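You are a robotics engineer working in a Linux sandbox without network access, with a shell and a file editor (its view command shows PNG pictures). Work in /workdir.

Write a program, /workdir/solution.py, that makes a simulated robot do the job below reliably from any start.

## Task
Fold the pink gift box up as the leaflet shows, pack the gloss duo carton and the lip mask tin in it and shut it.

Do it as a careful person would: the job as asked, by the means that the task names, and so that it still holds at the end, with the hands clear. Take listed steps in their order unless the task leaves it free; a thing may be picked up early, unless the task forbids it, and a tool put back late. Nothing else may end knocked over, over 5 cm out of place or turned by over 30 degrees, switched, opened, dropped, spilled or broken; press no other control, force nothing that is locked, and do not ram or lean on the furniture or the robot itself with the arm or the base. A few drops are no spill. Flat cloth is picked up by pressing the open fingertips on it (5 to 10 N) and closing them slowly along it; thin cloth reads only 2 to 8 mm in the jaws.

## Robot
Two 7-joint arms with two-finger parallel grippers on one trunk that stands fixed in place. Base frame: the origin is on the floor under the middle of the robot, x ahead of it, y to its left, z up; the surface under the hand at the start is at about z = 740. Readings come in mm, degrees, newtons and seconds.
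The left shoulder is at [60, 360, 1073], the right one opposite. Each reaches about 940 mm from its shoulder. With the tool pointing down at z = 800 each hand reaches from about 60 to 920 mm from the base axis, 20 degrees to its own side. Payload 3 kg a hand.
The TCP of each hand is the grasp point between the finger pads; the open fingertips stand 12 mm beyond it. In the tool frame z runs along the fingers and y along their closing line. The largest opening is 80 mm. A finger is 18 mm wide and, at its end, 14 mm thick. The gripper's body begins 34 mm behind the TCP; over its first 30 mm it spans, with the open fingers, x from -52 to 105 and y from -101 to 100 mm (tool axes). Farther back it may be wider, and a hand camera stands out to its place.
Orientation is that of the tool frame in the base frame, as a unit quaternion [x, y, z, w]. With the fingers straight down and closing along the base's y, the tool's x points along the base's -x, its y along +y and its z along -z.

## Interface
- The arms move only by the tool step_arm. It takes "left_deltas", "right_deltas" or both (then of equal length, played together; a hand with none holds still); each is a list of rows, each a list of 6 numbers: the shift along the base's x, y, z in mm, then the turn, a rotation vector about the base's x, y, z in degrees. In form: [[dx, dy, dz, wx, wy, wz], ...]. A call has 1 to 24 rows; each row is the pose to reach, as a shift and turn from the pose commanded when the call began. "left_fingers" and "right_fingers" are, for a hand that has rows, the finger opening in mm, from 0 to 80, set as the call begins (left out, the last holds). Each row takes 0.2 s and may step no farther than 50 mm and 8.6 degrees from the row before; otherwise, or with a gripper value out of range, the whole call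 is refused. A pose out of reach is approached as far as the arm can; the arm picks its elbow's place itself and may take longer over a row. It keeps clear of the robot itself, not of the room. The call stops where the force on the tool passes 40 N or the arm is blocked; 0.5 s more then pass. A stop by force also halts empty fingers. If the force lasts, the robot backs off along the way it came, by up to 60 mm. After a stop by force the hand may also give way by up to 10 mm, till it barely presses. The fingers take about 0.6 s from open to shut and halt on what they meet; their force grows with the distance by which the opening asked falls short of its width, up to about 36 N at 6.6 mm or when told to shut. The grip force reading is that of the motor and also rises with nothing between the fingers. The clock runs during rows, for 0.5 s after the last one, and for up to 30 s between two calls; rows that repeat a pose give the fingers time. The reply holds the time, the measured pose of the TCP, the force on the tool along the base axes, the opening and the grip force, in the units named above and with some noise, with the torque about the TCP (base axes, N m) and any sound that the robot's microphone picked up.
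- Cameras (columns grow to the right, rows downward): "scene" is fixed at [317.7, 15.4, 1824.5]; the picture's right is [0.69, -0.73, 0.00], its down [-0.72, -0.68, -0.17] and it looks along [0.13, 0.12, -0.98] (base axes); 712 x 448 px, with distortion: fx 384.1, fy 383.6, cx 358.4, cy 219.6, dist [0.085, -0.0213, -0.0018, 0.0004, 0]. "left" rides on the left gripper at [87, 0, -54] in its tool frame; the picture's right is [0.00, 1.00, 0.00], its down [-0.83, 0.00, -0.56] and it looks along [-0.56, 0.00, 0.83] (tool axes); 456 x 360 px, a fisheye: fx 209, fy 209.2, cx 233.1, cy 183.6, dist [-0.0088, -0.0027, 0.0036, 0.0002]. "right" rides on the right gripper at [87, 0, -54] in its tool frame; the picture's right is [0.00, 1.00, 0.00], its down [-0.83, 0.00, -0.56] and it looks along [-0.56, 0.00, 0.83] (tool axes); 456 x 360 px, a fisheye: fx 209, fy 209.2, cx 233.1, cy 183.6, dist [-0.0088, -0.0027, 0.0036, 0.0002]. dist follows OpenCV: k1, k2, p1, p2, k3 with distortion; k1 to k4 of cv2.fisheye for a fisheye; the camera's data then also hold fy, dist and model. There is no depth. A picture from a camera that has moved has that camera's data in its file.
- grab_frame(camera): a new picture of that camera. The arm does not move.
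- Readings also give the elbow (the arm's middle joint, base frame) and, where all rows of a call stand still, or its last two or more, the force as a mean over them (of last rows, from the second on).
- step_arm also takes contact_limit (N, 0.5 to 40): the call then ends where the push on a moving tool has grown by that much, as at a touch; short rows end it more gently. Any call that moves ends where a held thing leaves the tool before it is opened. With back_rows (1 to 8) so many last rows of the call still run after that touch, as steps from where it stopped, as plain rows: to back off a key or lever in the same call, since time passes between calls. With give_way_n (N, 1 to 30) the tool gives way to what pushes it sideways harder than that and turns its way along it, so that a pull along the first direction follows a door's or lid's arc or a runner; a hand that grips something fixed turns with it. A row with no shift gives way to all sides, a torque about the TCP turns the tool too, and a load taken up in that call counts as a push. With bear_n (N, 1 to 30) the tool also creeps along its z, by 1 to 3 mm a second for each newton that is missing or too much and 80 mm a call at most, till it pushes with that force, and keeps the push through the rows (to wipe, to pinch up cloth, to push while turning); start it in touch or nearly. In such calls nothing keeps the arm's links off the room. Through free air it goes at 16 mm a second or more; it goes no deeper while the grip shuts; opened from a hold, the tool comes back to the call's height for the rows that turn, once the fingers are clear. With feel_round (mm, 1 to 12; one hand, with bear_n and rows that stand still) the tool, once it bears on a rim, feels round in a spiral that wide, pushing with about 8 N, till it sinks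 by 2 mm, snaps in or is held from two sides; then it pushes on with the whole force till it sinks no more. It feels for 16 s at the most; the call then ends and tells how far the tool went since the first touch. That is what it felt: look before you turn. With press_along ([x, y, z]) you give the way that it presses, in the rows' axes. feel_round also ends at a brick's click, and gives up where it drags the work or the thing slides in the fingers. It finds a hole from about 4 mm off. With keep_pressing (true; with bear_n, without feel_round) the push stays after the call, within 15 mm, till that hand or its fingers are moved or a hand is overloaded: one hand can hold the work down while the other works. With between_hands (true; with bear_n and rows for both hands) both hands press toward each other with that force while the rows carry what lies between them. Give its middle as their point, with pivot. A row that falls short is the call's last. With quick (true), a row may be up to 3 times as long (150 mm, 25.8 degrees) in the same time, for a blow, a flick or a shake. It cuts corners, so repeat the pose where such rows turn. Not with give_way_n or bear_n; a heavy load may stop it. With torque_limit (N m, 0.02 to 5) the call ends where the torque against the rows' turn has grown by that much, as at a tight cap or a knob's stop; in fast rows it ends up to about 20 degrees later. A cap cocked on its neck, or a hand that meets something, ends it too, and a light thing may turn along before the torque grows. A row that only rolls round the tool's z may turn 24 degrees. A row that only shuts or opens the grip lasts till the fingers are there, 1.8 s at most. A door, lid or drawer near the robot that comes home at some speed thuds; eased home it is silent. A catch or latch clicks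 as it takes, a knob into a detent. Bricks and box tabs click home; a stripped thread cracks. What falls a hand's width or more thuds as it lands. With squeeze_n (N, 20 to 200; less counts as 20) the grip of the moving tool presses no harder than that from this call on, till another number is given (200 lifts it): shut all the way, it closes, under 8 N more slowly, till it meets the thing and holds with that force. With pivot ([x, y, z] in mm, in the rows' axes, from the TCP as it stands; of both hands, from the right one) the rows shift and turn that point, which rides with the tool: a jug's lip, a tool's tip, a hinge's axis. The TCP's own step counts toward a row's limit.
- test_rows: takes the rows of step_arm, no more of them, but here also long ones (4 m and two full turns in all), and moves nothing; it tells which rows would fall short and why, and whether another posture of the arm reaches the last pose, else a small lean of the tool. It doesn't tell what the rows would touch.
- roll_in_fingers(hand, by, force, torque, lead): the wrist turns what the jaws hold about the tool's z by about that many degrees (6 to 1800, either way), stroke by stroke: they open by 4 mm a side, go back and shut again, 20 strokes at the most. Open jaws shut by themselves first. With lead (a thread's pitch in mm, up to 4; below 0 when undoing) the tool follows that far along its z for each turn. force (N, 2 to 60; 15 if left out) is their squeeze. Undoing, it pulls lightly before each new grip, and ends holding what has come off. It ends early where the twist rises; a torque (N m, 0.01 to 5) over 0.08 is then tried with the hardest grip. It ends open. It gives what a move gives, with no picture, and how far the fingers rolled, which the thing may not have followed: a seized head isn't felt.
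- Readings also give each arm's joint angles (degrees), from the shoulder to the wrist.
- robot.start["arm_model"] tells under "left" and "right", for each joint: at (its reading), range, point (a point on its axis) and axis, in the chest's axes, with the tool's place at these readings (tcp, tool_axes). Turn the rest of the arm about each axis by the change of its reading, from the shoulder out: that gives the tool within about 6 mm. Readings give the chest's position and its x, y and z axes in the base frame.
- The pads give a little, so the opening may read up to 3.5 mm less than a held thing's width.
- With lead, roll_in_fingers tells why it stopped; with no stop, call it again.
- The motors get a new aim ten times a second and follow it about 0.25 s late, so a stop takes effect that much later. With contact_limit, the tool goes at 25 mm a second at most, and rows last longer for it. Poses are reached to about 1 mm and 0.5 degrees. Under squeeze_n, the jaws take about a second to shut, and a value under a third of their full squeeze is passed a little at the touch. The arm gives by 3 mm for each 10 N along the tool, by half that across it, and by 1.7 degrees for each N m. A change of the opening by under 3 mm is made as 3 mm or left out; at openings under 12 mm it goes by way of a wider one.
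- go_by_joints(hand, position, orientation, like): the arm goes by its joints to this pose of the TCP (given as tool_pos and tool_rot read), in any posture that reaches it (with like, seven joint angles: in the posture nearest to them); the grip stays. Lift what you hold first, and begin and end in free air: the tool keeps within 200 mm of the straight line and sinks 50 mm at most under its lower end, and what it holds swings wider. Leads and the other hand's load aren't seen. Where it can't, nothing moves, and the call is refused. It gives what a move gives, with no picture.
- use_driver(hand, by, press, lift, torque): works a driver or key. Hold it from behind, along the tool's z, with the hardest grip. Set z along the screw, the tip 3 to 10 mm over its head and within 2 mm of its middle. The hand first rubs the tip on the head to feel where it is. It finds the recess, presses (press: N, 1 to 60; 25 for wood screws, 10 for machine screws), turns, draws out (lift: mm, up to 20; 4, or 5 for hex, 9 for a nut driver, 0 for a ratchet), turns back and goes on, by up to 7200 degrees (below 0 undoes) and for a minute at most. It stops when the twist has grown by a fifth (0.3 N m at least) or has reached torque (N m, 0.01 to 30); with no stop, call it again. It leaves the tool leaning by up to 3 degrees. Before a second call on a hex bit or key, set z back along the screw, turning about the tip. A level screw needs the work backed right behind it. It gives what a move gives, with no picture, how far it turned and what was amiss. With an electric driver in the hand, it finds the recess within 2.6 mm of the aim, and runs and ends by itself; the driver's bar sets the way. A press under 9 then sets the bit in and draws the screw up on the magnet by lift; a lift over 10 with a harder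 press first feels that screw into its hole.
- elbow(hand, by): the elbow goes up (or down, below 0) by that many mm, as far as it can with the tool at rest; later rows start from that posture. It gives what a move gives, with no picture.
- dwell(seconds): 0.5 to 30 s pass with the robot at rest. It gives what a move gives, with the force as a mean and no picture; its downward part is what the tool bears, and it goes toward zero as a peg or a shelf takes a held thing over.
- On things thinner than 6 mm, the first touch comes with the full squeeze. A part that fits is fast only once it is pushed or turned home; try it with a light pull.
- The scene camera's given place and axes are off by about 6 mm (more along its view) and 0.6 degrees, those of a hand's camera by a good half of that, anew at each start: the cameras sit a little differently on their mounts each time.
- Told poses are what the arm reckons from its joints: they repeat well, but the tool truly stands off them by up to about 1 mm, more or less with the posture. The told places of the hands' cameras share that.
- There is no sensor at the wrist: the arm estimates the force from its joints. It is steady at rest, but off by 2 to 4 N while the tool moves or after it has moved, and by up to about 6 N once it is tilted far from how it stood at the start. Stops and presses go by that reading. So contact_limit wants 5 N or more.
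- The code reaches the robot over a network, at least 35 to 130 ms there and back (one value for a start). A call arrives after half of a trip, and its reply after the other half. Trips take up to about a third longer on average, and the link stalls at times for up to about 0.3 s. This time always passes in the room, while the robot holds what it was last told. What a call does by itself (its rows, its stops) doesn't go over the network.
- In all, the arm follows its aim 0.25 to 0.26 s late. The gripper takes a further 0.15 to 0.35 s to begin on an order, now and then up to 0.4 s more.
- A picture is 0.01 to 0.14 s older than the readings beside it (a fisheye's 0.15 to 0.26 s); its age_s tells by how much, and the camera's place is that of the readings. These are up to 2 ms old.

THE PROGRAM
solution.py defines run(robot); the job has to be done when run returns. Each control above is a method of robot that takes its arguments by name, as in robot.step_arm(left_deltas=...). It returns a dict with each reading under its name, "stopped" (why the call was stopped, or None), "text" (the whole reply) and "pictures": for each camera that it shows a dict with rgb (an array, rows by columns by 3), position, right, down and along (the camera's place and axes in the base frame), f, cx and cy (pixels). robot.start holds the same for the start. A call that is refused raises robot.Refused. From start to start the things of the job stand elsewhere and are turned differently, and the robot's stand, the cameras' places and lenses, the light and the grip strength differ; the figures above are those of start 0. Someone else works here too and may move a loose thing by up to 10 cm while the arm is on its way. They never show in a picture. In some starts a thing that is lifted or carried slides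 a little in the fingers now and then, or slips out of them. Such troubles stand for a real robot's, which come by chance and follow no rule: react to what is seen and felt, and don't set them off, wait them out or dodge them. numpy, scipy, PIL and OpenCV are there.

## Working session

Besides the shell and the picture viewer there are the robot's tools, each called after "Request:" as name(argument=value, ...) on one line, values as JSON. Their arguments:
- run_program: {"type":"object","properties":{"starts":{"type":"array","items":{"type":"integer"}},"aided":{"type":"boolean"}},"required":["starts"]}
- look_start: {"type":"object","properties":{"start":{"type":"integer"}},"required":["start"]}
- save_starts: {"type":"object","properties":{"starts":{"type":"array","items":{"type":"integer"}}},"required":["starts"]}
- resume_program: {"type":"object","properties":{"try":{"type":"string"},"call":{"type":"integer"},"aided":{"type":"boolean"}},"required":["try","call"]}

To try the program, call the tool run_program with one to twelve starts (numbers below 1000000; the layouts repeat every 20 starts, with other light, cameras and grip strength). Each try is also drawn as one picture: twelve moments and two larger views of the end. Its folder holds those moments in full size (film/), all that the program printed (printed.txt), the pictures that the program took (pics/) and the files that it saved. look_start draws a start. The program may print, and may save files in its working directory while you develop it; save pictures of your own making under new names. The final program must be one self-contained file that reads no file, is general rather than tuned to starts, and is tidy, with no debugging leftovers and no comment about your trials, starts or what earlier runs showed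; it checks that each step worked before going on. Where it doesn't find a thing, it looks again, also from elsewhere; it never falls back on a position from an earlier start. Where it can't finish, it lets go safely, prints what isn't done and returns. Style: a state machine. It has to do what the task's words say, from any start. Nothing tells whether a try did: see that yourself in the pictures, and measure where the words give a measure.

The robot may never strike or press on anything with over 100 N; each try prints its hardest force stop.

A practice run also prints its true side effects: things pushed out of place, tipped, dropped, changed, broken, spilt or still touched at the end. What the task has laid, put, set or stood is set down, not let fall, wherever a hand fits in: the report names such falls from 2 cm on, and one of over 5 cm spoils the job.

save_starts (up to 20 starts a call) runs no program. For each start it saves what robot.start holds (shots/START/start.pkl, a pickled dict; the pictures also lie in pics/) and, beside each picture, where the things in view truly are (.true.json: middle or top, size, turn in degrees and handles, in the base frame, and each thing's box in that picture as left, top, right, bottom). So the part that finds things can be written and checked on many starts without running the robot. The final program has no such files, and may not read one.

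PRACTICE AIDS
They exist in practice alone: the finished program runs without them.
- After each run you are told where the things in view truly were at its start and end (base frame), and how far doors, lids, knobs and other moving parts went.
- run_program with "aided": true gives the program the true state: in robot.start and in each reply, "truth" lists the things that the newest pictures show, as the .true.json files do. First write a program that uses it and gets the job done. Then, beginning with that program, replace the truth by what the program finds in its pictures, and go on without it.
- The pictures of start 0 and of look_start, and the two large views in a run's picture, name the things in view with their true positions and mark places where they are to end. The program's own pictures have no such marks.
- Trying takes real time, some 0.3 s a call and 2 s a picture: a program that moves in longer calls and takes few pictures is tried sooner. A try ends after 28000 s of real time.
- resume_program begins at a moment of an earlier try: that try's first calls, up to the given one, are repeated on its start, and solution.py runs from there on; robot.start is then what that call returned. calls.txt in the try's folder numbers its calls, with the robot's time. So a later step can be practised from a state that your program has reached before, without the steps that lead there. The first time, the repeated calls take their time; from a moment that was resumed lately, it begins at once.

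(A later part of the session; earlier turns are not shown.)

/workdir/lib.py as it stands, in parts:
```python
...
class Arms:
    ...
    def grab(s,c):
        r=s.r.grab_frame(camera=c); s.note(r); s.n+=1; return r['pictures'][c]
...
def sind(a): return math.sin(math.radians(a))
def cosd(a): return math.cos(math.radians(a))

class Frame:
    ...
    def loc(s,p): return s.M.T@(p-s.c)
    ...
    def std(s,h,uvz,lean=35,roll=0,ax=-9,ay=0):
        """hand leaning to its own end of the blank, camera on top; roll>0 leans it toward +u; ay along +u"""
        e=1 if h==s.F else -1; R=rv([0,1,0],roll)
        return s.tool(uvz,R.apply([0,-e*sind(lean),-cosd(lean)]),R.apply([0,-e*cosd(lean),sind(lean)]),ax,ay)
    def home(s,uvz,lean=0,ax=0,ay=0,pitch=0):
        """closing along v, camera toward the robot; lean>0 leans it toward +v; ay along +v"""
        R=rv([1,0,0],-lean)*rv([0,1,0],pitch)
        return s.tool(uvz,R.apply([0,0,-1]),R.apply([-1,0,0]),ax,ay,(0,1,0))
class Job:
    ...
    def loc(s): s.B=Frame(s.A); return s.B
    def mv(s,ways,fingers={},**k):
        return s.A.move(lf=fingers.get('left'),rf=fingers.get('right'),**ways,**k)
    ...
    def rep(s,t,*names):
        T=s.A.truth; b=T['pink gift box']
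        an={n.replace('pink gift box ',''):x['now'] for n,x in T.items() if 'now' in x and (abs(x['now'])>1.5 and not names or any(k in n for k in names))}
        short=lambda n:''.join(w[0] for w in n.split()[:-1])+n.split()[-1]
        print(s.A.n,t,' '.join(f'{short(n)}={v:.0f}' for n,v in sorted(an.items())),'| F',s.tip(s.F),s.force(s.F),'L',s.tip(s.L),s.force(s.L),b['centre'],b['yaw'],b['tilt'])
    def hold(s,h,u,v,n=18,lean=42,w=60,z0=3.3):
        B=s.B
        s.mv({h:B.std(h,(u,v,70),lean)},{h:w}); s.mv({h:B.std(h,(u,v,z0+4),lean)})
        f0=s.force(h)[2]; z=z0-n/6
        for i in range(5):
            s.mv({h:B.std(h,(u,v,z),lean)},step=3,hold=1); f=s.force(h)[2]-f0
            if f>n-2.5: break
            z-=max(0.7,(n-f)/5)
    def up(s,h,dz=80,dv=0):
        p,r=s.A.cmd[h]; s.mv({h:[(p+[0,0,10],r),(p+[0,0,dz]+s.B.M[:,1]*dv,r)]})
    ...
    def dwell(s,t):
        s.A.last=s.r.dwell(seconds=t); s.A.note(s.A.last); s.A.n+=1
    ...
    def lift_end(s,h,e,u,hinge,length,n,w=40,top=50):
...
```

View /workdir/tmp/a.png

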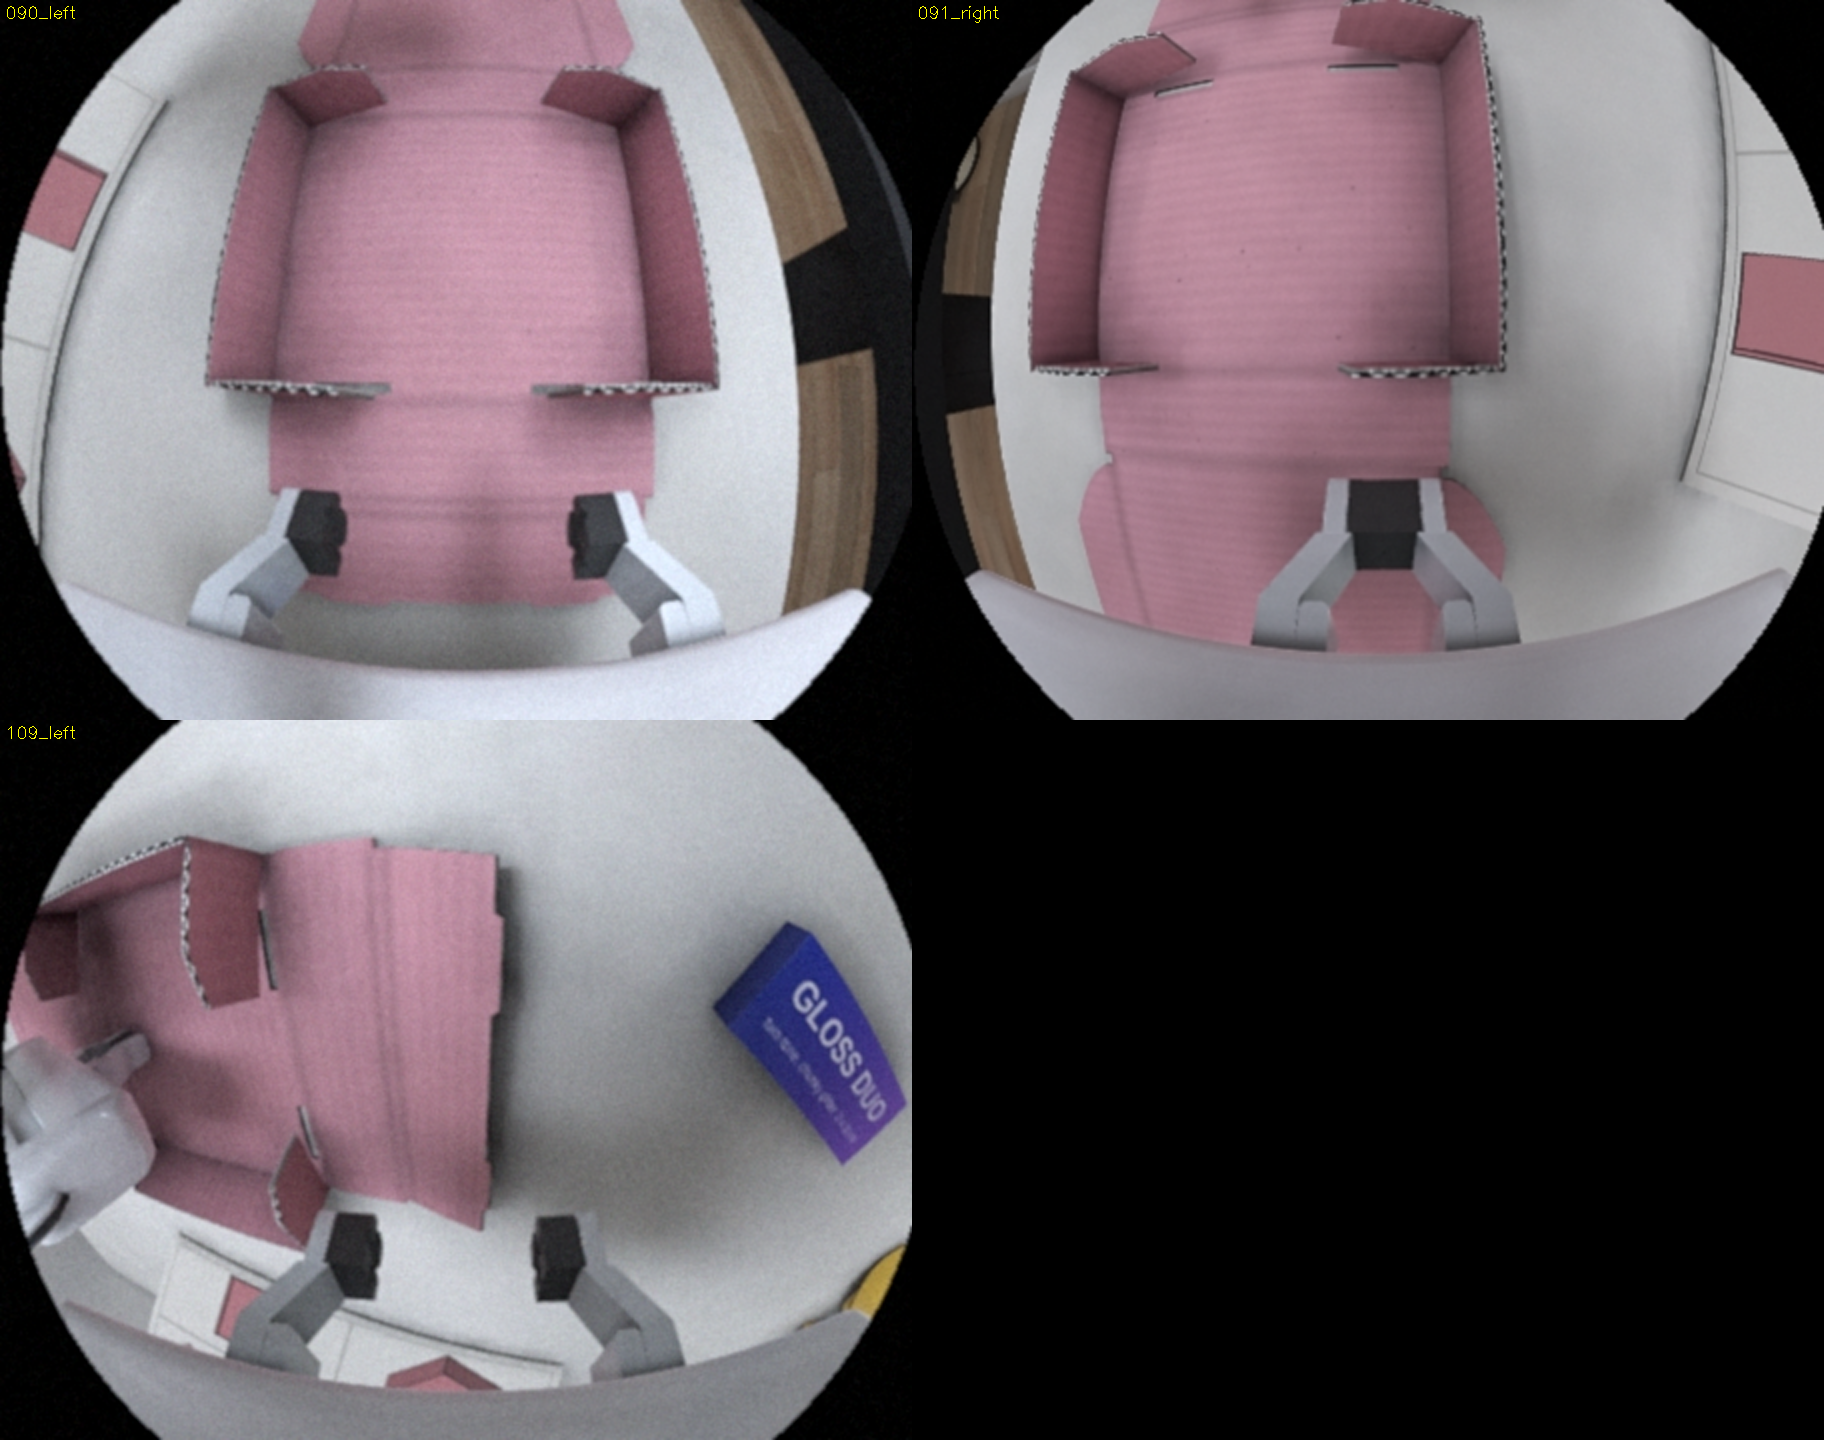

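```bash
cd /workdir && cat >> lib.py <<'EOF'
    def raise_front(s):
        B=s.B; F=s.F; lean=40
        P=lambda v,z:B.std(F,(0,v,z),lean,ax=9)
        s.mv({F:P(200,90)},{F:0}); s.mv({F:P(190,14)})
        W=[]
        for a in range(0,91,6):
            b=21+0.35*a; d=max(90-lean,a+b)
            v=81.5+45*cosd(a)+7*cosd(a+0.7*b)+44*cosd(a+b); z=45*sind(a)+7*sind(a+0.7*b)+44*sind(a+b)
            W.append(P(v-13*cosd(d)+1.5*sind(d),max(13,z-13*sind(d))))
        for k in range(0,16,4):
            s.mv({F:W[k:k+4]},step=8,hold=1); s.rep('front','wall')
        s.dwell(3)
        s.mv({F:W[::-1][:9]+[P(175,75)]},step=12); s.rep('off','wall')
EOF
cat > solution.py <<'EOF'
import sys, os
sys.path.insert(0,'/workdir')
from lib import *
def run(robot):
    J=Job(robot); F,L=J.F,J.L
    J.A.grab('scene'); J.A.grab(F); B=J.loc()
    J.raise_front()
    J.up(L,100); J.A.grab('scene'); B=J.loc(); J.rep('up')
    J.hold(L,0,-122); J.rep('hold')
    w=40
    P=lambda v,z,lean=0:B.home((0,v,z),lean,ay=-w/2)
    J.mv({F:P(175,80)},{F:w}); J.A.grab(F)
    for v,z in ((140,74),(125,76),(110,77),(95,76),(80,73),(68,67),(58,60),(50,54),(47,50),(46,44),(46,38),(46,32),(46,26),(46,20)):
        J.mv({F:P(v,z)},step=5,hold=1); J.rep(f'roll {v},{z}','wall','front ear',' side')
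    J.A.grab(F)
    for w in (34,28,22,16,10,4):
        J.mv({F:P(86-w,20)},{F:w},hold=4); J.rep(f'w{w} {J.A.last[F+"_gripper_width"]}','wall','front ear',' side')
    J.A.grab(F)
    J.mv({},{F:40},hold=4); J.up(F); J.rep('end'); J.A.grab(F); J.A.grab(L)
EOF
```

```text
(no output)
```

Request:
resume_program(try="023_start0", call=86, aided=true)

```text
start 0: the program ran to its end; ended at 231 s after 47 calls; force stops 9, the hardest at 56 N; side effects: gift box back is still touched; picture: runs/024_start0/film.png
truly, at the start (base frame, mm): pink gift box middle [541.0, 72.0, 741.0], turned 180.0 degrees; gloss duo carton middle [520.0, 392.0, 749.0], turned 59.0 degrees; pink gift box inside top [541.0, 70.0, 743.0], turned 180.0 degrees; lip mask tin middle [532.0, -317.0, 749.0], turned -88.0 degrees; pink gift box left lid wing middle [645.0, -135.0, 741.0], turned to 0.0 degrees (shut 90.0, open 0.0); pink gift box lid flap middle [541.0, -226.0, 741.0], turned to 0.0 degrees (shut 90.0, open 0.0); pink gift box lid middle [541.0, -132.0, 741.0], turned to 0.0 degrees (shut 90.0, open 0.0); pink gift box left back ear middle [655.0, -32.0, 741.0], turned to 0.0 degrees (shut 90.0, open 0.0); pink gift box back wall middle [541.0, -33.0, 741.0], turned to -0.0 degrees (shut 90.0, open 0.0); pink gift box inner wall middle [541.0, 227.0, 741.0], turned to 0.0 degrees (shut 90.0, open 0.0); pink gift box wall top middle [541.0, 202.0, 741.0], turned to -0.0 degrees (shut 90.0, open 0.0); pink gift box right lid wing middle [437.0, -134.0, 741.0], turned to 0.0 degrees (shut 90.0, open 0.0); pink gift box front wall middle [541.0, 176.0, 741.0], turned to -0.0 degrees (shut 90.0, open 0.0); pink gift box left front ear middle [655.0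, 178.0, 741.0], turned to -0.0 degrees (shut 90.0, open 0.0); pink gift box left side middle [655.0, 72.0, 741.0], turned to 0.0 degrees (shut 90.0, open 0.0); pink gift box right back ear middle [427.0, -32.0, 741.0], turned to 0.0 degrees (shut 90.0, open 0.0)
truly, at the end (base frame, mm): pink gift box middle [556.0, 67.0, 742.0], turned -179.0 degrees; gloss duo carton middle [520.0, 392.0, 749.0], turned 59.0 degrees; pink gift box inside top [556.0, 65.0, 743.0], turned -179.0 degrees; pink gift box back wall middle [558.0, -37.0, 742.0], turned to -0.0 degrees (shut 90.0, open 0.0); pink gift box right back ear middle [485.0, -13.0, 769.0], turned to 88.3 degrees (shut 90.0, open 0.0); pink gift box inner wall middle [554.0, 167.0, 809.0], turned to 7.3 degrees (shut 90.0, open 0.0); pink gift box lid middle [560.0, -136.0, 741.0], turned to 0.0 degrees (shut 90.0, open 0.0); pink gift box left back ear middle [630.0, -11.0, 770.0], turned to 88.3 degrees (shut 90.0, open 0.0); pink gift box wall top middle [554.0, 171.0, 784.0], turned to 31.5 degrees (shut 90.0, open 0.0); pink gift box front wall middle [555.0, 160.0, 761.0], turned to 60.5 degrees (shut 90.0, open 0.0); pink gift box right lid wing middle [455.0, -141.0, 742.0], turned to 0.1 degrees (shut 90.0, open 0.0); pink gift box left front ear middle [624.0, 147.0, 770.0], turned to 88.3 degrees (shut 90.0, open 0.0); pink gift box right front ear middle [486.0, 144.0, 770.0], turned to 89.3 degrees (shut 90.0, open 0.0); pink gift box left lid wing middle [664.0, -137.0, 742.0], turned to 0.1 degrees (shut 90.0, open 0.0); pink gift box right side middle [459.0, 65.0, 764.0], turned to 76.3 degrees (shut 90.0, open 0.0); pink gift box left side middle [653.0, 69.0, 763.0], turned to 75.7 degrees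 (shut 90.0, open 0.0)
truly, parts that move: pink gift box left lid wing turns from 90 (shut) to 0 (open) degrees: 0 at the start, 0 to 0.1 on the way, 0.1 at the end; pink gift box lid flap turns from 90 (shut) to 0 (open) degrees: 0 at the start, 0 to 0 on the way, 0 at the end; pink gift box lid turns from 90 (shut) to 0 (open) degrees: 0 at the start, -0.3 to 0.4 on the way, 0 at the end; pink gift box left back ear turns from 90 (shut) to 0 (open) degrees: 0 at the start, -5.8 to 154.2 on the way, 88.3 at the end; pink gift box back wall turns from 90 (shut) to 0 (open) degrees: -0 at the start, -0.9 to 0.3 on the way, -0 at the end; pink gift box inner wall turns from 90 (shut) to 0 (open) degrees: 0 at the start, 0 to 19.5 on the way, 7.3 at the end; pink gift box wall top turns from 90 (shut) to 0 (open) degrees: -0 at the start, -0 to 59.1 on the way, 31.5 at the end; pink gift box right lid wing turns from 90 (shut) to 0 (open) degrees: 0 at the start, 0 to 0.1 on the way, 0.1 at the end
d one
38 w28 27.7 bwall=0 fwall=98 iwall=17 lfear=141 lside=77 rfear=140 rside=77 wtop=59 | F [ 3.6 58.2 52.3] [-1.2  0.4  5.5] L [   1.2 -115.     9.2] [ 0.4 -0.3  3.2] [551.0, 72.0, 741.0] 180.0 0
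  # 39 ['stopped in row 2 (left hand): the force on the tool passed its limit at 40 N (the readings are from after the stop); the commanded pose is now the measured one']
STOP stopped in row 2 (left hand): the force on the tool passed its limit at 40 N (the readings are from after the stop); the commanded pose is now the measured one
39 w22 27.7 bwall=-0 fwall=98 iwall=16 lfear=140 lside=77 rfear=140 rside=77 wtop=59 | F [ 4.7 58.7 52.5] [0.  3.2 5.2] L [   1.3 -115.1    9.2] [-0.3 -0.4  1.7] [552.0, 73.0, 741.0] 180.0 0
  # 40 ['stopped in row 2 (left hand): the force on the tool passed its limit at 56 N (the readings are from after the stop); the commanded pose is now the measured one']
STOP stopped in row 2 (left hand): the force on the tool passed its limit at 56 N (the readings are from after the stop); the commanded pose is now the measured one
40 w16 15.6 bwall=0 fwall=98 iwall=17 lfear=137 lside=76 rfear=138 rside=77 wtop=58 | F [ 6.4 60.  54. ] [2.7 2.1 7.7] L [   0.9 -114.5    9.7] [ 0.   0.5 -0.2] [554.0, 80.0, 741.0] -180.0 0
  # 41 ['stopped in row 3 (left hand): the force on the tool passed its limit at 44 N (the readings are from after the stop); the commanded pose is now the measured one']
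STOP stopped in row 3 (left hand): the force on the tool passed its limit at 44 N (the readings are from after the stop); the commanded pose is now the measured one
41 w10 9.0 bwall=0 fwall=98 iwall=17 lfear=136 lside=77 rfear=137 rside=77 wtop=58 | F [ 7.4 60.  54.1] [0.3 2.2 5.9] L [   1.1 -114.7    9.1] [1.1 0.5 0.2] [555.0, 84.0, 741.0] -180.0 0
  # 42 ['stopped in row 3 (left hand): the force on the tool passed its limit at 47 N (the readings are from after the stop); the commanded pose is now the measured one']
STOP stopped in row 3 (left hand): the force on the tool passed its limit at 47 N (the readings are from after the stop); the commanded pose is now the measured one
42 w4 6.2 bwall=0 fwall=98 iwall=17 lfear=135 lside=77 rfear=136 rside=77 wtop=58 | F [ 9.1 62.9 54.2] [-0.3  0.7  9.4] L [   1.1 -114.6    9.1] [-3.3 -2.5  6. ] [557.0, 88.0, 741.0] -179.0 0
45 end fwall=60 iwall=7 lbear=88 lfear=88 lside=76 rbear=88 rfear=89 rside=76 wtop=32 | F [  8.6  64.1 131.5] [0.5 0.8 0.8] L [   1.1 -114.6    9.3] [ 2.7 -0.1 -0.2] [556.0, 67.0, 741.0] -179.0 0
```

```bash
cd /workdir && head -20 runs/024_start0/printed.txt
```

```text
5 front bwall=0 fwall=12 iwall=11 wtop=26 | F [ -0.1 160.3  32.8] [1.1 1.4 0.6] L [  0.7 -45.8   3.8] [-2.1 -4.9 23.5] [549.0, 74.0, 741.0] -180.0 0
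6 front bwall=0 fwall=38 iwall=12 wtop=31 | F [  0.4 132.9  61.1] [1.  1.4 1.9] L [  0.8 -45.8   3.9] [-2.  -4.8 23.2] [549.0, 74.0, 741.0] -180.0 0
7 front bwall=0 fwall=67 iwall=12 wtop=31 | F [-0.  96.4 71. ] [0.9 1.6 2.4] L [  0.8 -45.8   3.9] [-1.7 -4.7 23.3] [549.0, 74.0, 741.0] -180.0 0
8 front bwall=0 fwall=94 iwall=13 wtop=33 | F [ 0.3 61.4 64.9] [0.8 3.6 6.1] L [  0.9 -45.8   3.8] [-1.7 -4.4 23.1] [550.0, 74.0, 741.0] -180.0 0
10 off bwall=0 fwall=52 iwall=7 wtop=18 | F [ -0.1 181.4  68.6] [0.2 0.4 2.1] L [  1.  -45.7   3.9] [-1.6 -4.7 23.3] [550.0, 74.0, 741.0] -180.0 0
12 up fwall=51 iwall=7 lbear=89 lfear=88 lside=76 rbear=89 rfear=89 rside=75 wtop=18 | F [  1.2 182.   68.3] [-0.1  0.4  2.4] L [ -0.9 -45.6  92.2] [ 0.4 -2.6 -0.5] [548.0, 73.0, 741.0] -180.0 0
SHORT right [ -2.3  -0.5 -12. ]
19 hold fwall=51 iwall=7 lbear=89 lfear=88 lside=76 rbear=89 rfear=89 rside=75 wtop=18 | F [  1.  182.2  68.5] [1.  0.9 2.2] L [   0.1 -115.     8.7] [-5.4 -2.6 19.3] [548.0, 73.0, 741.0] -180.0 0
22 roll 140,74 bwall=-0 fwall=51 iwall=7 lfear=88 lside=76 rfear=89 rside=75 wtop=18 | F [  0.2 159.5  73.3] [0.  1.2 0.4] L [   0.2 -114.9    8.7] [-5.1 -2.5 19.4] [548.0, 73.0, 741.0] -180.0 0
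23 roll 125,76 bwall=-0 fwall=60 iwall=7 lfear=88 lside=76 rfear=89 rside=75 wtop=18 | F [ -0.3 145.   75. ] [-0.9  0.8  0.2] L [   0.2 -114.9    8.7] [-4.9 -2.5 19.4] [548.0, 73.0, 742.0] -180.0 0
24 roll 110,77 bwall=-0 fwall=70 iwall=7 lfear=88 lside=76 rfear=89 rside=75 wtop=19 | F [ -0.1 130.3  76.6] [-1.5  0.6  2.4] L [   0.2 -114.9    8.7] [-4.7 -2.3 19.3] [548.0, 73.0, 741.0] -180.0 0
25 roll 95,76 bwall=-0 fwall=82 iwall=8 lfear=88 lside=76 rfear=89 rside=75 wtop=21 | F [  0.2 114.5  76.2] [0.  1.1 2.4] L [   0.3 -114.9    8.7] [-4.8 -2.5 19.3] [548.0, 73.0, 741.0] -180.0 0
26 roll 80,73 bwall=-0 fwall=91 iwall=10 lfear=95 lside=76 rfear=95 rside=75 wtop=24 | F [ -0.3 100.1  72.5] [1.1 2.2 2.2] L [   0.3 -114.9    8.7] [-4.9 -2.5 19.4] [548.0, 73.0, 741.0] -180.0 0
27 roll 68,67 bwall=-0 fwall=96 iwall=13 lfear=119 lside=75 rfear=120 rside=75 wtop=34 | F [-0.2 88.6 66.5] [0.  3.4 1.9] L [   0.3 -114.9    8.7] [-4.7 -2.4 19.3] [548.0, 73.0, 742.0] -180.0 0
28 roll 58,60 bwall=-0 fwall=103 iwall=15 lfear=143 lside=75 rfear=149 rside=72 wtop=39 | F [-0.1 78.9 59.9] [-0.2  5.4  2.3] L [   0.3 -114.9    8.7] [-4.4 -2.4 18.8] [548.0, 73.0, 741.0] -180.0 0
29 roll 50,54 bwall=-0 fwall=104 iwall=16 lfear=146 lside=69 rfear=148 rside=70 wtop=49 | F [ 0.  70.8 54.6] [0.3 4.4 3.8] L [   0.3 -114.9    8.7] [-4.5 -2.5 19.2] [548.0, 73.0, 741.0] -180.0 0
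30 roll 47,50 bwall=-0 fwall=105 iwall=16 lfear=148 lside=70 rfear=148 rside=68 wtop=49 | F [ 0.2 69.4 52.9] [-2.5 10.3 11.5] L [   0.4 -114.9    8.7] [-4.  -2.4 18.9] [548.0, 73.0, 741.0] -180.0 0
31 roll 46,44 bwall=-0 fwall=105 iwall=16 lfear=149 lside=70 rfear=150 rside=69 wtop=49 | F [ 0.  68.8 51.6] [-6.7 12.3 21.7] L [   0.4 -115.2    8.7] [-3.4 -2.5 18.3] [549.0, 73.0, 741.0] -180.0 0
SHORT left [ 0.6  2.5 12.6]
32 roll 46,38 bwall=-0 fwall=106 iwall=16 lfear=150 lside=70 rfear=151 rside=68 wtop=50 | F [ 0.7 68.2 50.6] [-11.   14.4  33.5] L [   0.5 -115.2    8.7] [-2.7 -2.4 17.7] [549.0, 73.0, 741.0] -180.0 0
```

```bash
cd /workdir && cat >> lib.py <<'EOF'
    def fold_end(s,h,e,u,hinge,length,top=150,w=60,lean=15,names=()):
        B=s.B; P=lambda v,z:B.home((u,e*v,z),e*lean,ay=e*w/2)
        s.mv({h:[P(hinge+length+10,75)]},{h:w}); s.mv({h:P(hinge+length+8,5)})
        W=[]
        for a in range(20,91,10):
            z=min(max(5,length*sind(a)-10),length-11)
            W.append(P(hinge+length*cosd(a)-(length*sind(a)-z)*np.tan(np.radians(min(lean,90-a)))-2+4*sind(a),z))
        s.mv({h:W[:4]},step=5,hold=1); s.rep('50',*names)
        s.mv({h:W[4:]},step=5,hold=1); s.rep('90',*names)
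        r=length-11
        W=[P(hinge+r*cosd(a)+2*sind(a),r*sind(a)+2-2*cosd(a)) for a in np.linspace(100,top,6)]
        s.mv({h:W[:3]},step=8,hold=1); s.rep('120',*names)
        s.mv({h:W[3:]},step=8); s.dwell(4); s.rep('top',*names)
        s.mv({h:W[::-1]+[P(hinge+10,r),P(hinge+25,r)]},step=8); s.rep('off',*names)
EOF
cat > solution.py <<'EOF'
import sys, os
sys.path.insert(0,'/workdir')
from lib import *
def run(robot):
    J=Job(robot); F,L=J.F,J.L
    J.A.grab('scene'); J.A.grab(F); B=J.loc()
    N=('wall','front ear',' side')
    J.mv({F:B.home((0,200,100),10)})
    J.hold(L,0,-122,n=24); J.rep('hold')
    J.lift_end(F,1,0,130,48,14,top=55)
    J.fold_end(F,1,0,129,50,top=150,names=N)
    w=80; J.A.grab(F)
    P=lambda v,z,lean=25:B.home((0,v,z),lean,ay=w/2)
    J.mv({F:P(160,40)},{F:w}); J.mv({F:P(145,5)}); J.rep('at',*N)
    J.mv({F:P(128,5)},step=2,hold=1); J.rep('push',*N)
    for a in range(10,100,10):
        d=max(0,7-a/12)
        z=min(46*sind(a)+5*cosd(a)-a/9,36)
        J.mv({F:P(81.5+max(0,50*cosd(a)-(a/9)*0.4)+3*sind(a)-d,z)},step=4,hold=1); J.rep(f'a{a}',*N)
    J.A.grab(F)
    w=40
    J.mv({F:P(85,36)},{F:w},hold=3); J.rep('w40',*N)
    for z,lean in ((36,15),(36,5),(34,0),(28,0),(22,0),(18,0)):
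        J.mv({F:P(85,z,lean)},step=4,turn=4,hold=1); J.rep(f'z{z}',*N)
    J.A.grab(F)
    for w in (34,28,22,16,10,4):
        J.mv({F:P(85,18,0)},{F:w},hold=4); J.rep(f'w{w} {J.A.last[F+"_gripper_width"]}',*N)
    J.A.grab(F)
    J.mv({},{F:40},hold=4); J.up(F); J.rep('end'); J.A.grab(F); J.A.grab(L)
EOF
```

```text
(no output)
```

Request:
resume_program(try="023_start0", call=72, aided=true)

```text
start 0: the program ran to its end; ended at 219 s after 57 calls; force stops 1, the hardest at 40 N; side effects: gift box is still touched; gift box left back ear is still touched; picture: runs/025_start0/film.png
truly, at the start (base frame, mm): pink gift box middle [541.0, 72.0, 741.0], turned 180.0 degrees; gloss duo carton middle [520.0, 392.0, 749.0], turned 59.0 degrees; pink gift box inside top [541.0, 70.0, 743.0], turned 180.0 degrees; lip mask tin middle [532.0, -317.0, 749.0], turned -88.0 degrees; pink gift box left lid wing middle [645.0, -135.0, 741.0], turned to 0.0 degrees (shut 90.0, open 0.0); pink gift box lid flap middle [541.0, -226.0, 741.0], turned to 0.0 degrees (shut 90.0, open 0.0); pink gift box lid middle [541.0, -132.0, 741.0], turned to 0.0 degrees (shut 90.0, open 0.0); pink gift box left back ear middle [655.0, -32.0, 741.0], turned to 0.0 degrees (shut 90.0, open 0.0); pink gift box back wall middle [541.0, -33.0, 741.0], turned to -0.0 degrees (shut 90.0, open 0.0); pink gift box inner wall middle [541.0, 227.0, 741.0], turned to 0.0 degrees (shut 90.0, open 0.0); pink gift box wall top middle [541.0, 202.0, 741.0], turned to -0.0 degrees (shut 90.0, open 0.0); pink gift box right lid wing middle [437.0, -134.0, 741.0], turned to 0.0 degrees (shut 90.0, open 0.0); pink gift box front wall middle [541.0, 176.0, 741.0], turned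 to -0.0 degrees (shut 90.0, open 0.0); pink gift box left front ear middle [655.0, 178.0, 741.0], turned to -0.0 degrees (shut 90.0, open 0.0); pink gift box left side middle [655.0, 72.0, 741.0], turned to 0.0 degrees (shut 90.0, open 0.0); pink gift box right back ear middle [427.0, -32.0, 741.0], turned to 0.0 degrees (shut 90.0, open 0.0)
truly, at the end (base frame, mm): pink gift box middle [548.0, 32.0, 741.0], turned 180.0 degrees; gloss duo carton middle [520.0, 392.0, 749.0], turned 59.0 degrees; pink gift box inside top [548.0, 31.0, 743.0], turned 180.0 degrees; pink gift box back wall middle [547.0, -72.0, 741.0], turned to 0.0 degrees (shut 90.0, open 0.0); pink gift box left back ear middle [622.0, -43.0, 771.0], turned to 96.9 degrees (shut 90.0, open 0.0); pink gift box right back ear middle [473.0, -46.0, 771.0], turned to 88.8 degrees (shut 90.0, open 0.0); pink gift box inner wall middle [548.0, 164.0, 770.0], turned to 5.5 degrees (shut 90.0, open 0.0); pink gift box wall top middle [548.0, 160.0, 745.0], turned to 76.3 degrees (shut 90.0, open 0.0); pink gift box front wall middle [548.0, 137.0, 742.0], turned to -0.0 degrees (shut 90.0, open 0.0); pink gift box right front ear middle [477.0, 112.0, 772.0], turned to 88.9 degrees (shut 90.0, open 0.0); pink gift box left front ear middle [620.0, 111.0, 772.0], turned to 87.9 degrees (shut 90.0, open 0.0); pink gift box lid middle [546.0, -171.0, 741.0], turned to -0.0 degrees (shut 90.0, open 0.0); pink gift box left side middle [646.0, 32.0, 763.0], turned to 70.9 degrees (shut 90.0, open 0.0); pink gift box right side middle [449.0, 33.0, 763.0], turned to 72.0 degrees (shut 90.0, open 0.0); pink gift box left lid wing middle [650.0, -174.0, 742.0], turned to 0.1 degrees (shut 90.0, open 0.0);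 pink gift box right lid wing middle [442.0, -173.0, 742.0], turned to 0.0 degrees (shut 90.0, open 0.0)
truly, parts that move: pink gift box left lid wing turns from 90 (shut) to 0 (open) degrees: 0 at the start, 0 to 0.1 on the way, 0.1 at the end; pink gift box lid flap turns from 90 (shut) to 0 (open) degrees: 0 at the start, 0 to 0 on the way, 0 at the end; pink gift box lid turns from 90 (shut) to 0 (open) degrees: 0 at the start, -0.3 to 0.8 on the way, -0 at the end; pink gift box left back ear turns from 90 (shut) to 0 (open) degrees: 0 at the start, -5.8 to 154.2 on the way, 96.9 at the end; pink gift box back wall turns from 90 (shut) to 0 (open) degrees: -0 at the start, -0.9 to 6.4 on the way, 0 at the end; pink gift box inner wall turns from 90 (shut) to 0 (open) degrees: 0 at the start, 0 to 17.4 on the way, 5.5 at the end; pink gift box wall top turns from 90 (shut) to 0 (open) degrees: -0 at the start, -0 to 132.9 on the way, 76.3 at the end; pink gift box right lid wing turns from 90 (shut) to 0 (open) degrees: 0 at the start, 0 to 0 on the way, 0 at the end
0.3 0.  1.4] L [   1.5 -116.7    9.1] [ 0.1 -1.7  0.7] [548.0, 34.0, 742.0] 179.0 0
40 z36 bwall=0 fwall=2 iwall=6 lfear=88 lside=72 rfear=89 rside=72 wtop=88 | F [-0.3 65.3 41.3] [-0.2  1.5  0.1] L [   1.6 -116.7    9.1] [ 0.3 -1.7  0.5] [548.0, 34.0, 742.0] 179.0 0
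41 z36 bwall=0 fwall=2 iwall=6 lfear=88 lside=71 rfear=89 rside=72 wtop=88 | F [-0.3 64.5 37.9] [ 0.7  1.4 -1. ] L [   1.6 -116.7    9.1] [-0.2 -2.4  0.8] [548.0, 34.0, 742.0] 179.0 0
42 z34 bwall=0 fwall=1 iwall=6 lfear=88 lside=71 rfear=89 rside=72 wtop=87 | F [-0.3 64.5 34. ] [-0.8  1.3  0.6] L [   1.6 -116.6    9. ] [-0.2 -2.2 -0.1] [548.0, 33.0, 741.0] 180.0 0
43 z28 bwall=0 fwall=-0 iwall=6 lfear=88 lside=71 rfear=89 rside=72 wtop=90 | F [ 0.2 64.3 28.1] [-0.4  1.5  1.6] L [   1.6 -116.6    9. ] [ 0.  -2.3 -0.1] [548.0, 33.0, 741.0] 180.0 0
44 z22 bwall=0 fwall=-0 iwall=6 lfear=88 lside=71 rfear=89 rside=72 wtop=91 | F [ 0.  64.5 22.2] [-0.6  1.1  1.5] L [   1.7 -116.7    9. ] [ 0.2 -2.3 -0.2] [548.0, 32.0, 741.0] 180.0 0
45 z18 bwall=0 fwall=-0 iwall=6 lfear=88 lside=71 rfear=89 rside=72 wtop=92 | F [ 0.  64.8 18.1] [-0.5  1.   1.5] L [   1.7 -116.7    9. ] [ 0.4 -2.4 -0.1] [548.0, 32.0, 741.0] 180.0 0
47 w34 34.3 bwall=0 fwall=0 iwall=6 lfear=88 lside=71 rfear=89 rside=72 wtop=90 | F [-0.2 67.9 18.2] [-1.1  0.6  0.5] L [   1.7 -116.8    9.1] [ 0.6 -2.8  0.1] [548.0, 32.0, 741.0] 180.0 0
48 w28 28.6 bwall=0 fwall=0 iwall=7 lfear=88 lside=71 rfear=89 rside=72 wtop=92 | F [-0.1 70.2 18.2] [0.1 0.7 0.2] L [   1.7 -116.8    9.1] [ 0.9 -2.8  0. ] [548.0, 32.0, 741.0] 180.0 0
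49 w22 21.8 bwall=0 fwall=0 iwall=6 lfear=88 lside=71 rfear=89 rside=72 wtop=92 | F [-0.2 73.4 17.9] [-0.1  1.   0. ] L [   1.7 -116.8    9.1] [ 1.5 -3.  -0.5] [548.0, 32.0, 741.0] 180.0 0
50 w16 16.1 bwall=0 fwall=1 iwall=6 lfear=88 lside=71 rfear=89 rside=72 wtop=90 | F [ 0.1 76.8 18.3] [0.2 2.  0.4] L [   1.6 -116.7    9.1] [ 1.5 -2.7 -0.2] [548.0, 32.0, 741.0] 180.0 0
51 w10 10.3 bwall=0 fwall=1 iwall=6 lfear=88 lside=71 rfear=89 rside=72 wtop=89 | F [-0.1 79.8 18.2] [0.  2.4 1.4] L [   1.7 -116.8    9.1] [ 1.6 -3.  -0.4] [548.0, 32.0, 741.0] 180.0 0
52 w4 4.8 bwall=0 fwall=1 iwall=6 lfear=88 lside=71 rfear=89 rside=72 wtop=89 | F [-0.2 82.4 18.2] [-0.5  3.2  1.4] L [   1.6 -116.8    9.1] [ 1.6 -3.  -0.3] [548.0, 32.0, 741.0] 180.0 0
55 end iwall=6 lbear=97 lfear=88 lside=71 rbear=89 rfear=89 rside=72 wtop=76 | F [-0.6 82.2 97.8] [ 0.3 -0.6  1. ] L [   1.5 -116.6    9.1] [ 1.5 -1.7 -0.7] [548.0, 32.0, 742.0] 180.0 0
```

```bash
cd /workdir && head -28 runs/025_start0/printed.txt
```

```text
9 hold lbear=89 lfear=88 lside=75 rbear=89 rfear=89 rside=75 | F [ -0.4 199.6 100.2] [-0.8  0.   1.3] L [   0.5 -115.2    8.6] [-6.1 -2.8 23.1] [547.0, 74.0, 741.0] -180.0 0
12 at lbear=89 lfear=88 lside=75 rbear=89 rfear=89 rside=75 | F [ -0.3 163.4   2.9] [-3.1  0.9  8.2] L [   0.6 -115.1    8.6] [-5.4 -2.7 22.8] [547.0, 74.0, 741.0] -180.0 0
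13 push lbear=89 lfear=88 lside=75 rbear=89 rfear=89 rside=75 | F [  0.  155.3   2.9] [-0.3  7.3  6.4] L [   0.7 -115.1    8.6] [-5.4 -2.7 22.8] [547.0, 74.0, 741.0] -180.0 0
14 up lbear=89 lfear=88 lside=75 rbear=89 rfear=89 rside=75 | F [  0.4 154.8   3.4] [-0.4  7.4  1.1] L [   0.9 -115.4    8.6] [-3.4 -1.3 22.8] [548.0, 74.0, 741.0] -180.0 0
15 arc iwall=17 lbear=89 lfear=88 lside=75 rbear=89 rfear=89 rside=75 wtop=40 | F [  0.6 134.1  47.8] [0.5 7.7 5.9] L [   1.5 -116.5    8.6] [-2.2 -3.7 23. ] [548.0, 72.0, 741.0] -180.0 0
16 off iwall=4 lbear=89 lfear=88 lside=75 rbear=89 rfear=89 rside=75 wtop=16 | F [ -0.5 172.6  83.5] [0.1 1.1 1.2] L [   1.5 -116.5    8.6] [-1.8 -3.5 22.3] [548.0, 72.0, 741.0] -180.0 0
19 50 bwall=-0 fwall=4 iwall=10 lfear=88 lside=75 rfear=89 rside=75 wtop=29 | F [ -0.3 131.8  37.2] [0.6 4.  2.3] L [   1.6 -116.4    8.6] [-2.  -3.5 23. ] [548.0, 72.0, 741.0] -180.0 0
20 90 bwall=-0 fwall=8 iwall=15 lfear=88 lside=75 rfear=89 rside=75 wtop=58 | F [ -0.2 103.4  47.4] [-0.6  5.   3. ] L [   1.6 -116.4    8.6] [-1.8 -3.4 22.9] [548.0, 72.0, 741.0] -180.0 0
21 120 bwall=-0 fwall=8 iwall=14 lfear=88 lside=75 rfear=89 rside=75 wtop=95 | F [ 0.  82.9 45.6] [1.1 3.5 2.7] L [   1.6 -116.4    8.6] [-1.8 -3.3 22.9] [548.0, 72.0, 741.0] -180.0 0
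23 top bwall=-0 fwall=4 iwall=12 lfear=89 lside=75 rfear=89 rside=75 wtop=133 | F [-0.1 68.  32.1] [1.4 2.5 2.4] L [   1.7 -116.4    8.6] [-1.7 -3.3 22.8] [548.0, 72.0, 741.0] -180.0 0
24 off bwall=-0 fwall=1 iwall=6 lfear=88 lside=75 rfear=89 rside=75 wtop=76 | F [ -0.4 125.   47. ] [ 0.5 -0.6  0.3] L [   1.7 -116.4    8.6] [-1.7 -3.5 22.7] [548.0, 72.0, 741.0] -180.0 0
  # 27 ['stopped in row 1 (left hand): the force on the tool passed its limit at 40 N (the readings are from after the stop); the commanded pose is now the measured one']
STOP stopped in row 1 (left hand): the force on the tool passed its limit at 40 N (the readings are from after the stop); the commanded pose is now the measured one
27 at bwall=-0 fwall=1 iwall=6 lfear=88 lside=75 rfear=89 rside=75 wtop=76 | F [ -0.6 109.4  23.1] [ 1.4 -0.1  1.7] L [   2.  -116.8    9.1] [ 0.5 -1.5  1.6] [548.0, 72.0, 742.0] -180.0 0
28 push bwall=-0 fwall=1 iwall=6 lfear=88 lside=75 rfear=89 rside=75 wtop=76 | F [-0.5 91.1 22.7] [-1.2  2.3  4.5] L [   1.6 -116.5    9.1] [ 1.2 -0.5  0.3] [548.0, 73.0, 741.0] -180.0 0
29 a10 bwall=1 fwall=1 iwall=6 lfear=88 lside=75 rfear=89 rside=75 wtop=76 | F [-0.4 88.1 28.3] [0.6 0.6 2.1] L [   1.8 -116.7    9.1] [ 0.8 -1.6 -0.1] [548.0, 70.0, 743.0] 180.0 1
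30 a20 bwall=2 fwall=1 iwall=6 lfear=88 lside=75 rfear=89 rside=75 wtop=76 | F [-0.8 86.4 35.1] [1.  1.  2.2] L [   1.6 -116.7    9.1] [ 0.5 -1.3 -0.4] [548.0, 68.0, 744.0] 180.0 2
31 a30 bwall=3 fwall=2 iwall=6 lfear=88 lside=75 rfear=89 rside=75 wtop=80 | F [-0.  83.8 40.4] [0.5 1.2 1.6] L [   1.6 -116.8    9.3] [ 0.2 -1.6  0.4] [548.0, 66.0, 746.0] 180.0 3
32 a40 bwall=4 fwall=3 iwall=6 lfear=88 lside=75 rfear=89 rside=75 wtop=83 | F [ 0.1 80.5 45.6] [1.5 3.5 1.1] L [   1.6 -116.8    9.4] [ 0.4 -1.7  0.5] [549.0, 64.0, 748.0] 180.0 4
33 a50 bwall=5 fwall=4 iwall=6 lfear=88 lside=75 rfear=89 rside=75 wtop=86 | F [ 0.3 74.4 50.1] [2.  3.7 0.7] L [   1.6 -116.8    9.4] [ 1.  -1.3  0.2] [549.0, 59.0, 750.0] 180.0 6
34 a60 bwall=6 fwall=4 iwall=6 lfear=88 lside=75 rfear=89 rside=75 wtop=87 | F [ 0.5 67.9 52.8] [1.7 3.3 1.3] L [   1.6 -116.7    9.4] [ 0.8 -1.8  0. ] [549.0, 53.0, 751.0] 179.0 6
35 a70 bwall=6 fwall=4 iwall=6 lfear=88 lside=75 rfear=89 rside=75 wtop=88 | F [-0.  60.3 52.9] [1.5 2.7 1.1] L [   1.6 -116.8    9.3] [ 1.  -1.4  0.7] [548.0, 46.0, 751.0] 179.0 6
36 a80 bwall=6 fwall=4 iwall=6 lfear=88 lside=74 rfear=89 rside=73 wtop=89 | F [-0.7 52.7 52.9] [0.5 2.9 1.9] L [   1.6 -116.7    9.3] [ 0.9 -2.1  0.8] [548.0, 38.0, 751.0] 180.0 6
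37 a90 bwall=6 fwall=4 iwall=6 lfear=88 lside=72 rfear=89 rside=72 wtop=88 | F [-0.1 48.4 53.1] [0.6 2.  1. ] L [   1.6 -116.8    9.3] [ 0.9 -2.1  0.8] [548.0, 34.0, 751.0] 179.0 7
39 w40 bwall=0 fwall=3 iwall=6 lfear=88 lside=72 rfear=89 rside=72 wtop=88 | F [-0.5 66.2 44.1] [0.3 0.  1.4] L [   1.5 -116.7    9.1] [ 0.1 -1.7  0.7] [548.0, 34.0, 742.0] 179.0 0
40 z36 bwall=0 fwall=2 iwall=6 lfear=88 lside=72 rfear=89 rside=72 wtop=88 | F [-0.3 65.3 41.3] [-0.2  1.5  0.1] L [   1.6 -116.7    9.1] [ 0.3 -1.7  0.5] [548.0, 34.0, 742.0] 179.0 0
41 z36 bwall=0 fwall=2 iwall=6 lfear=88 lside=71 rfear=89 rside=72 wtop=88 | F [-0.3 64.5 37.9] [ 0.7  1.4 -1. ] L [   1.6 -116.7    9.1] [-0.2 -2.4  0.8] [548.0, 34.0, 742.0] 179.0 0
42 z34 bwall=0 fwall=1 iwall=6 lfear=88 lside=71 rfear=89 rside=72 wtop=87 | F [-0.3 64.5 34. ] [-0.8  1.3  0.6] L [   1.6 -116.6    9. ] [-0.2 -2.2 -0.1] [548.0, 33.0, 741.0] 180.0 0
```

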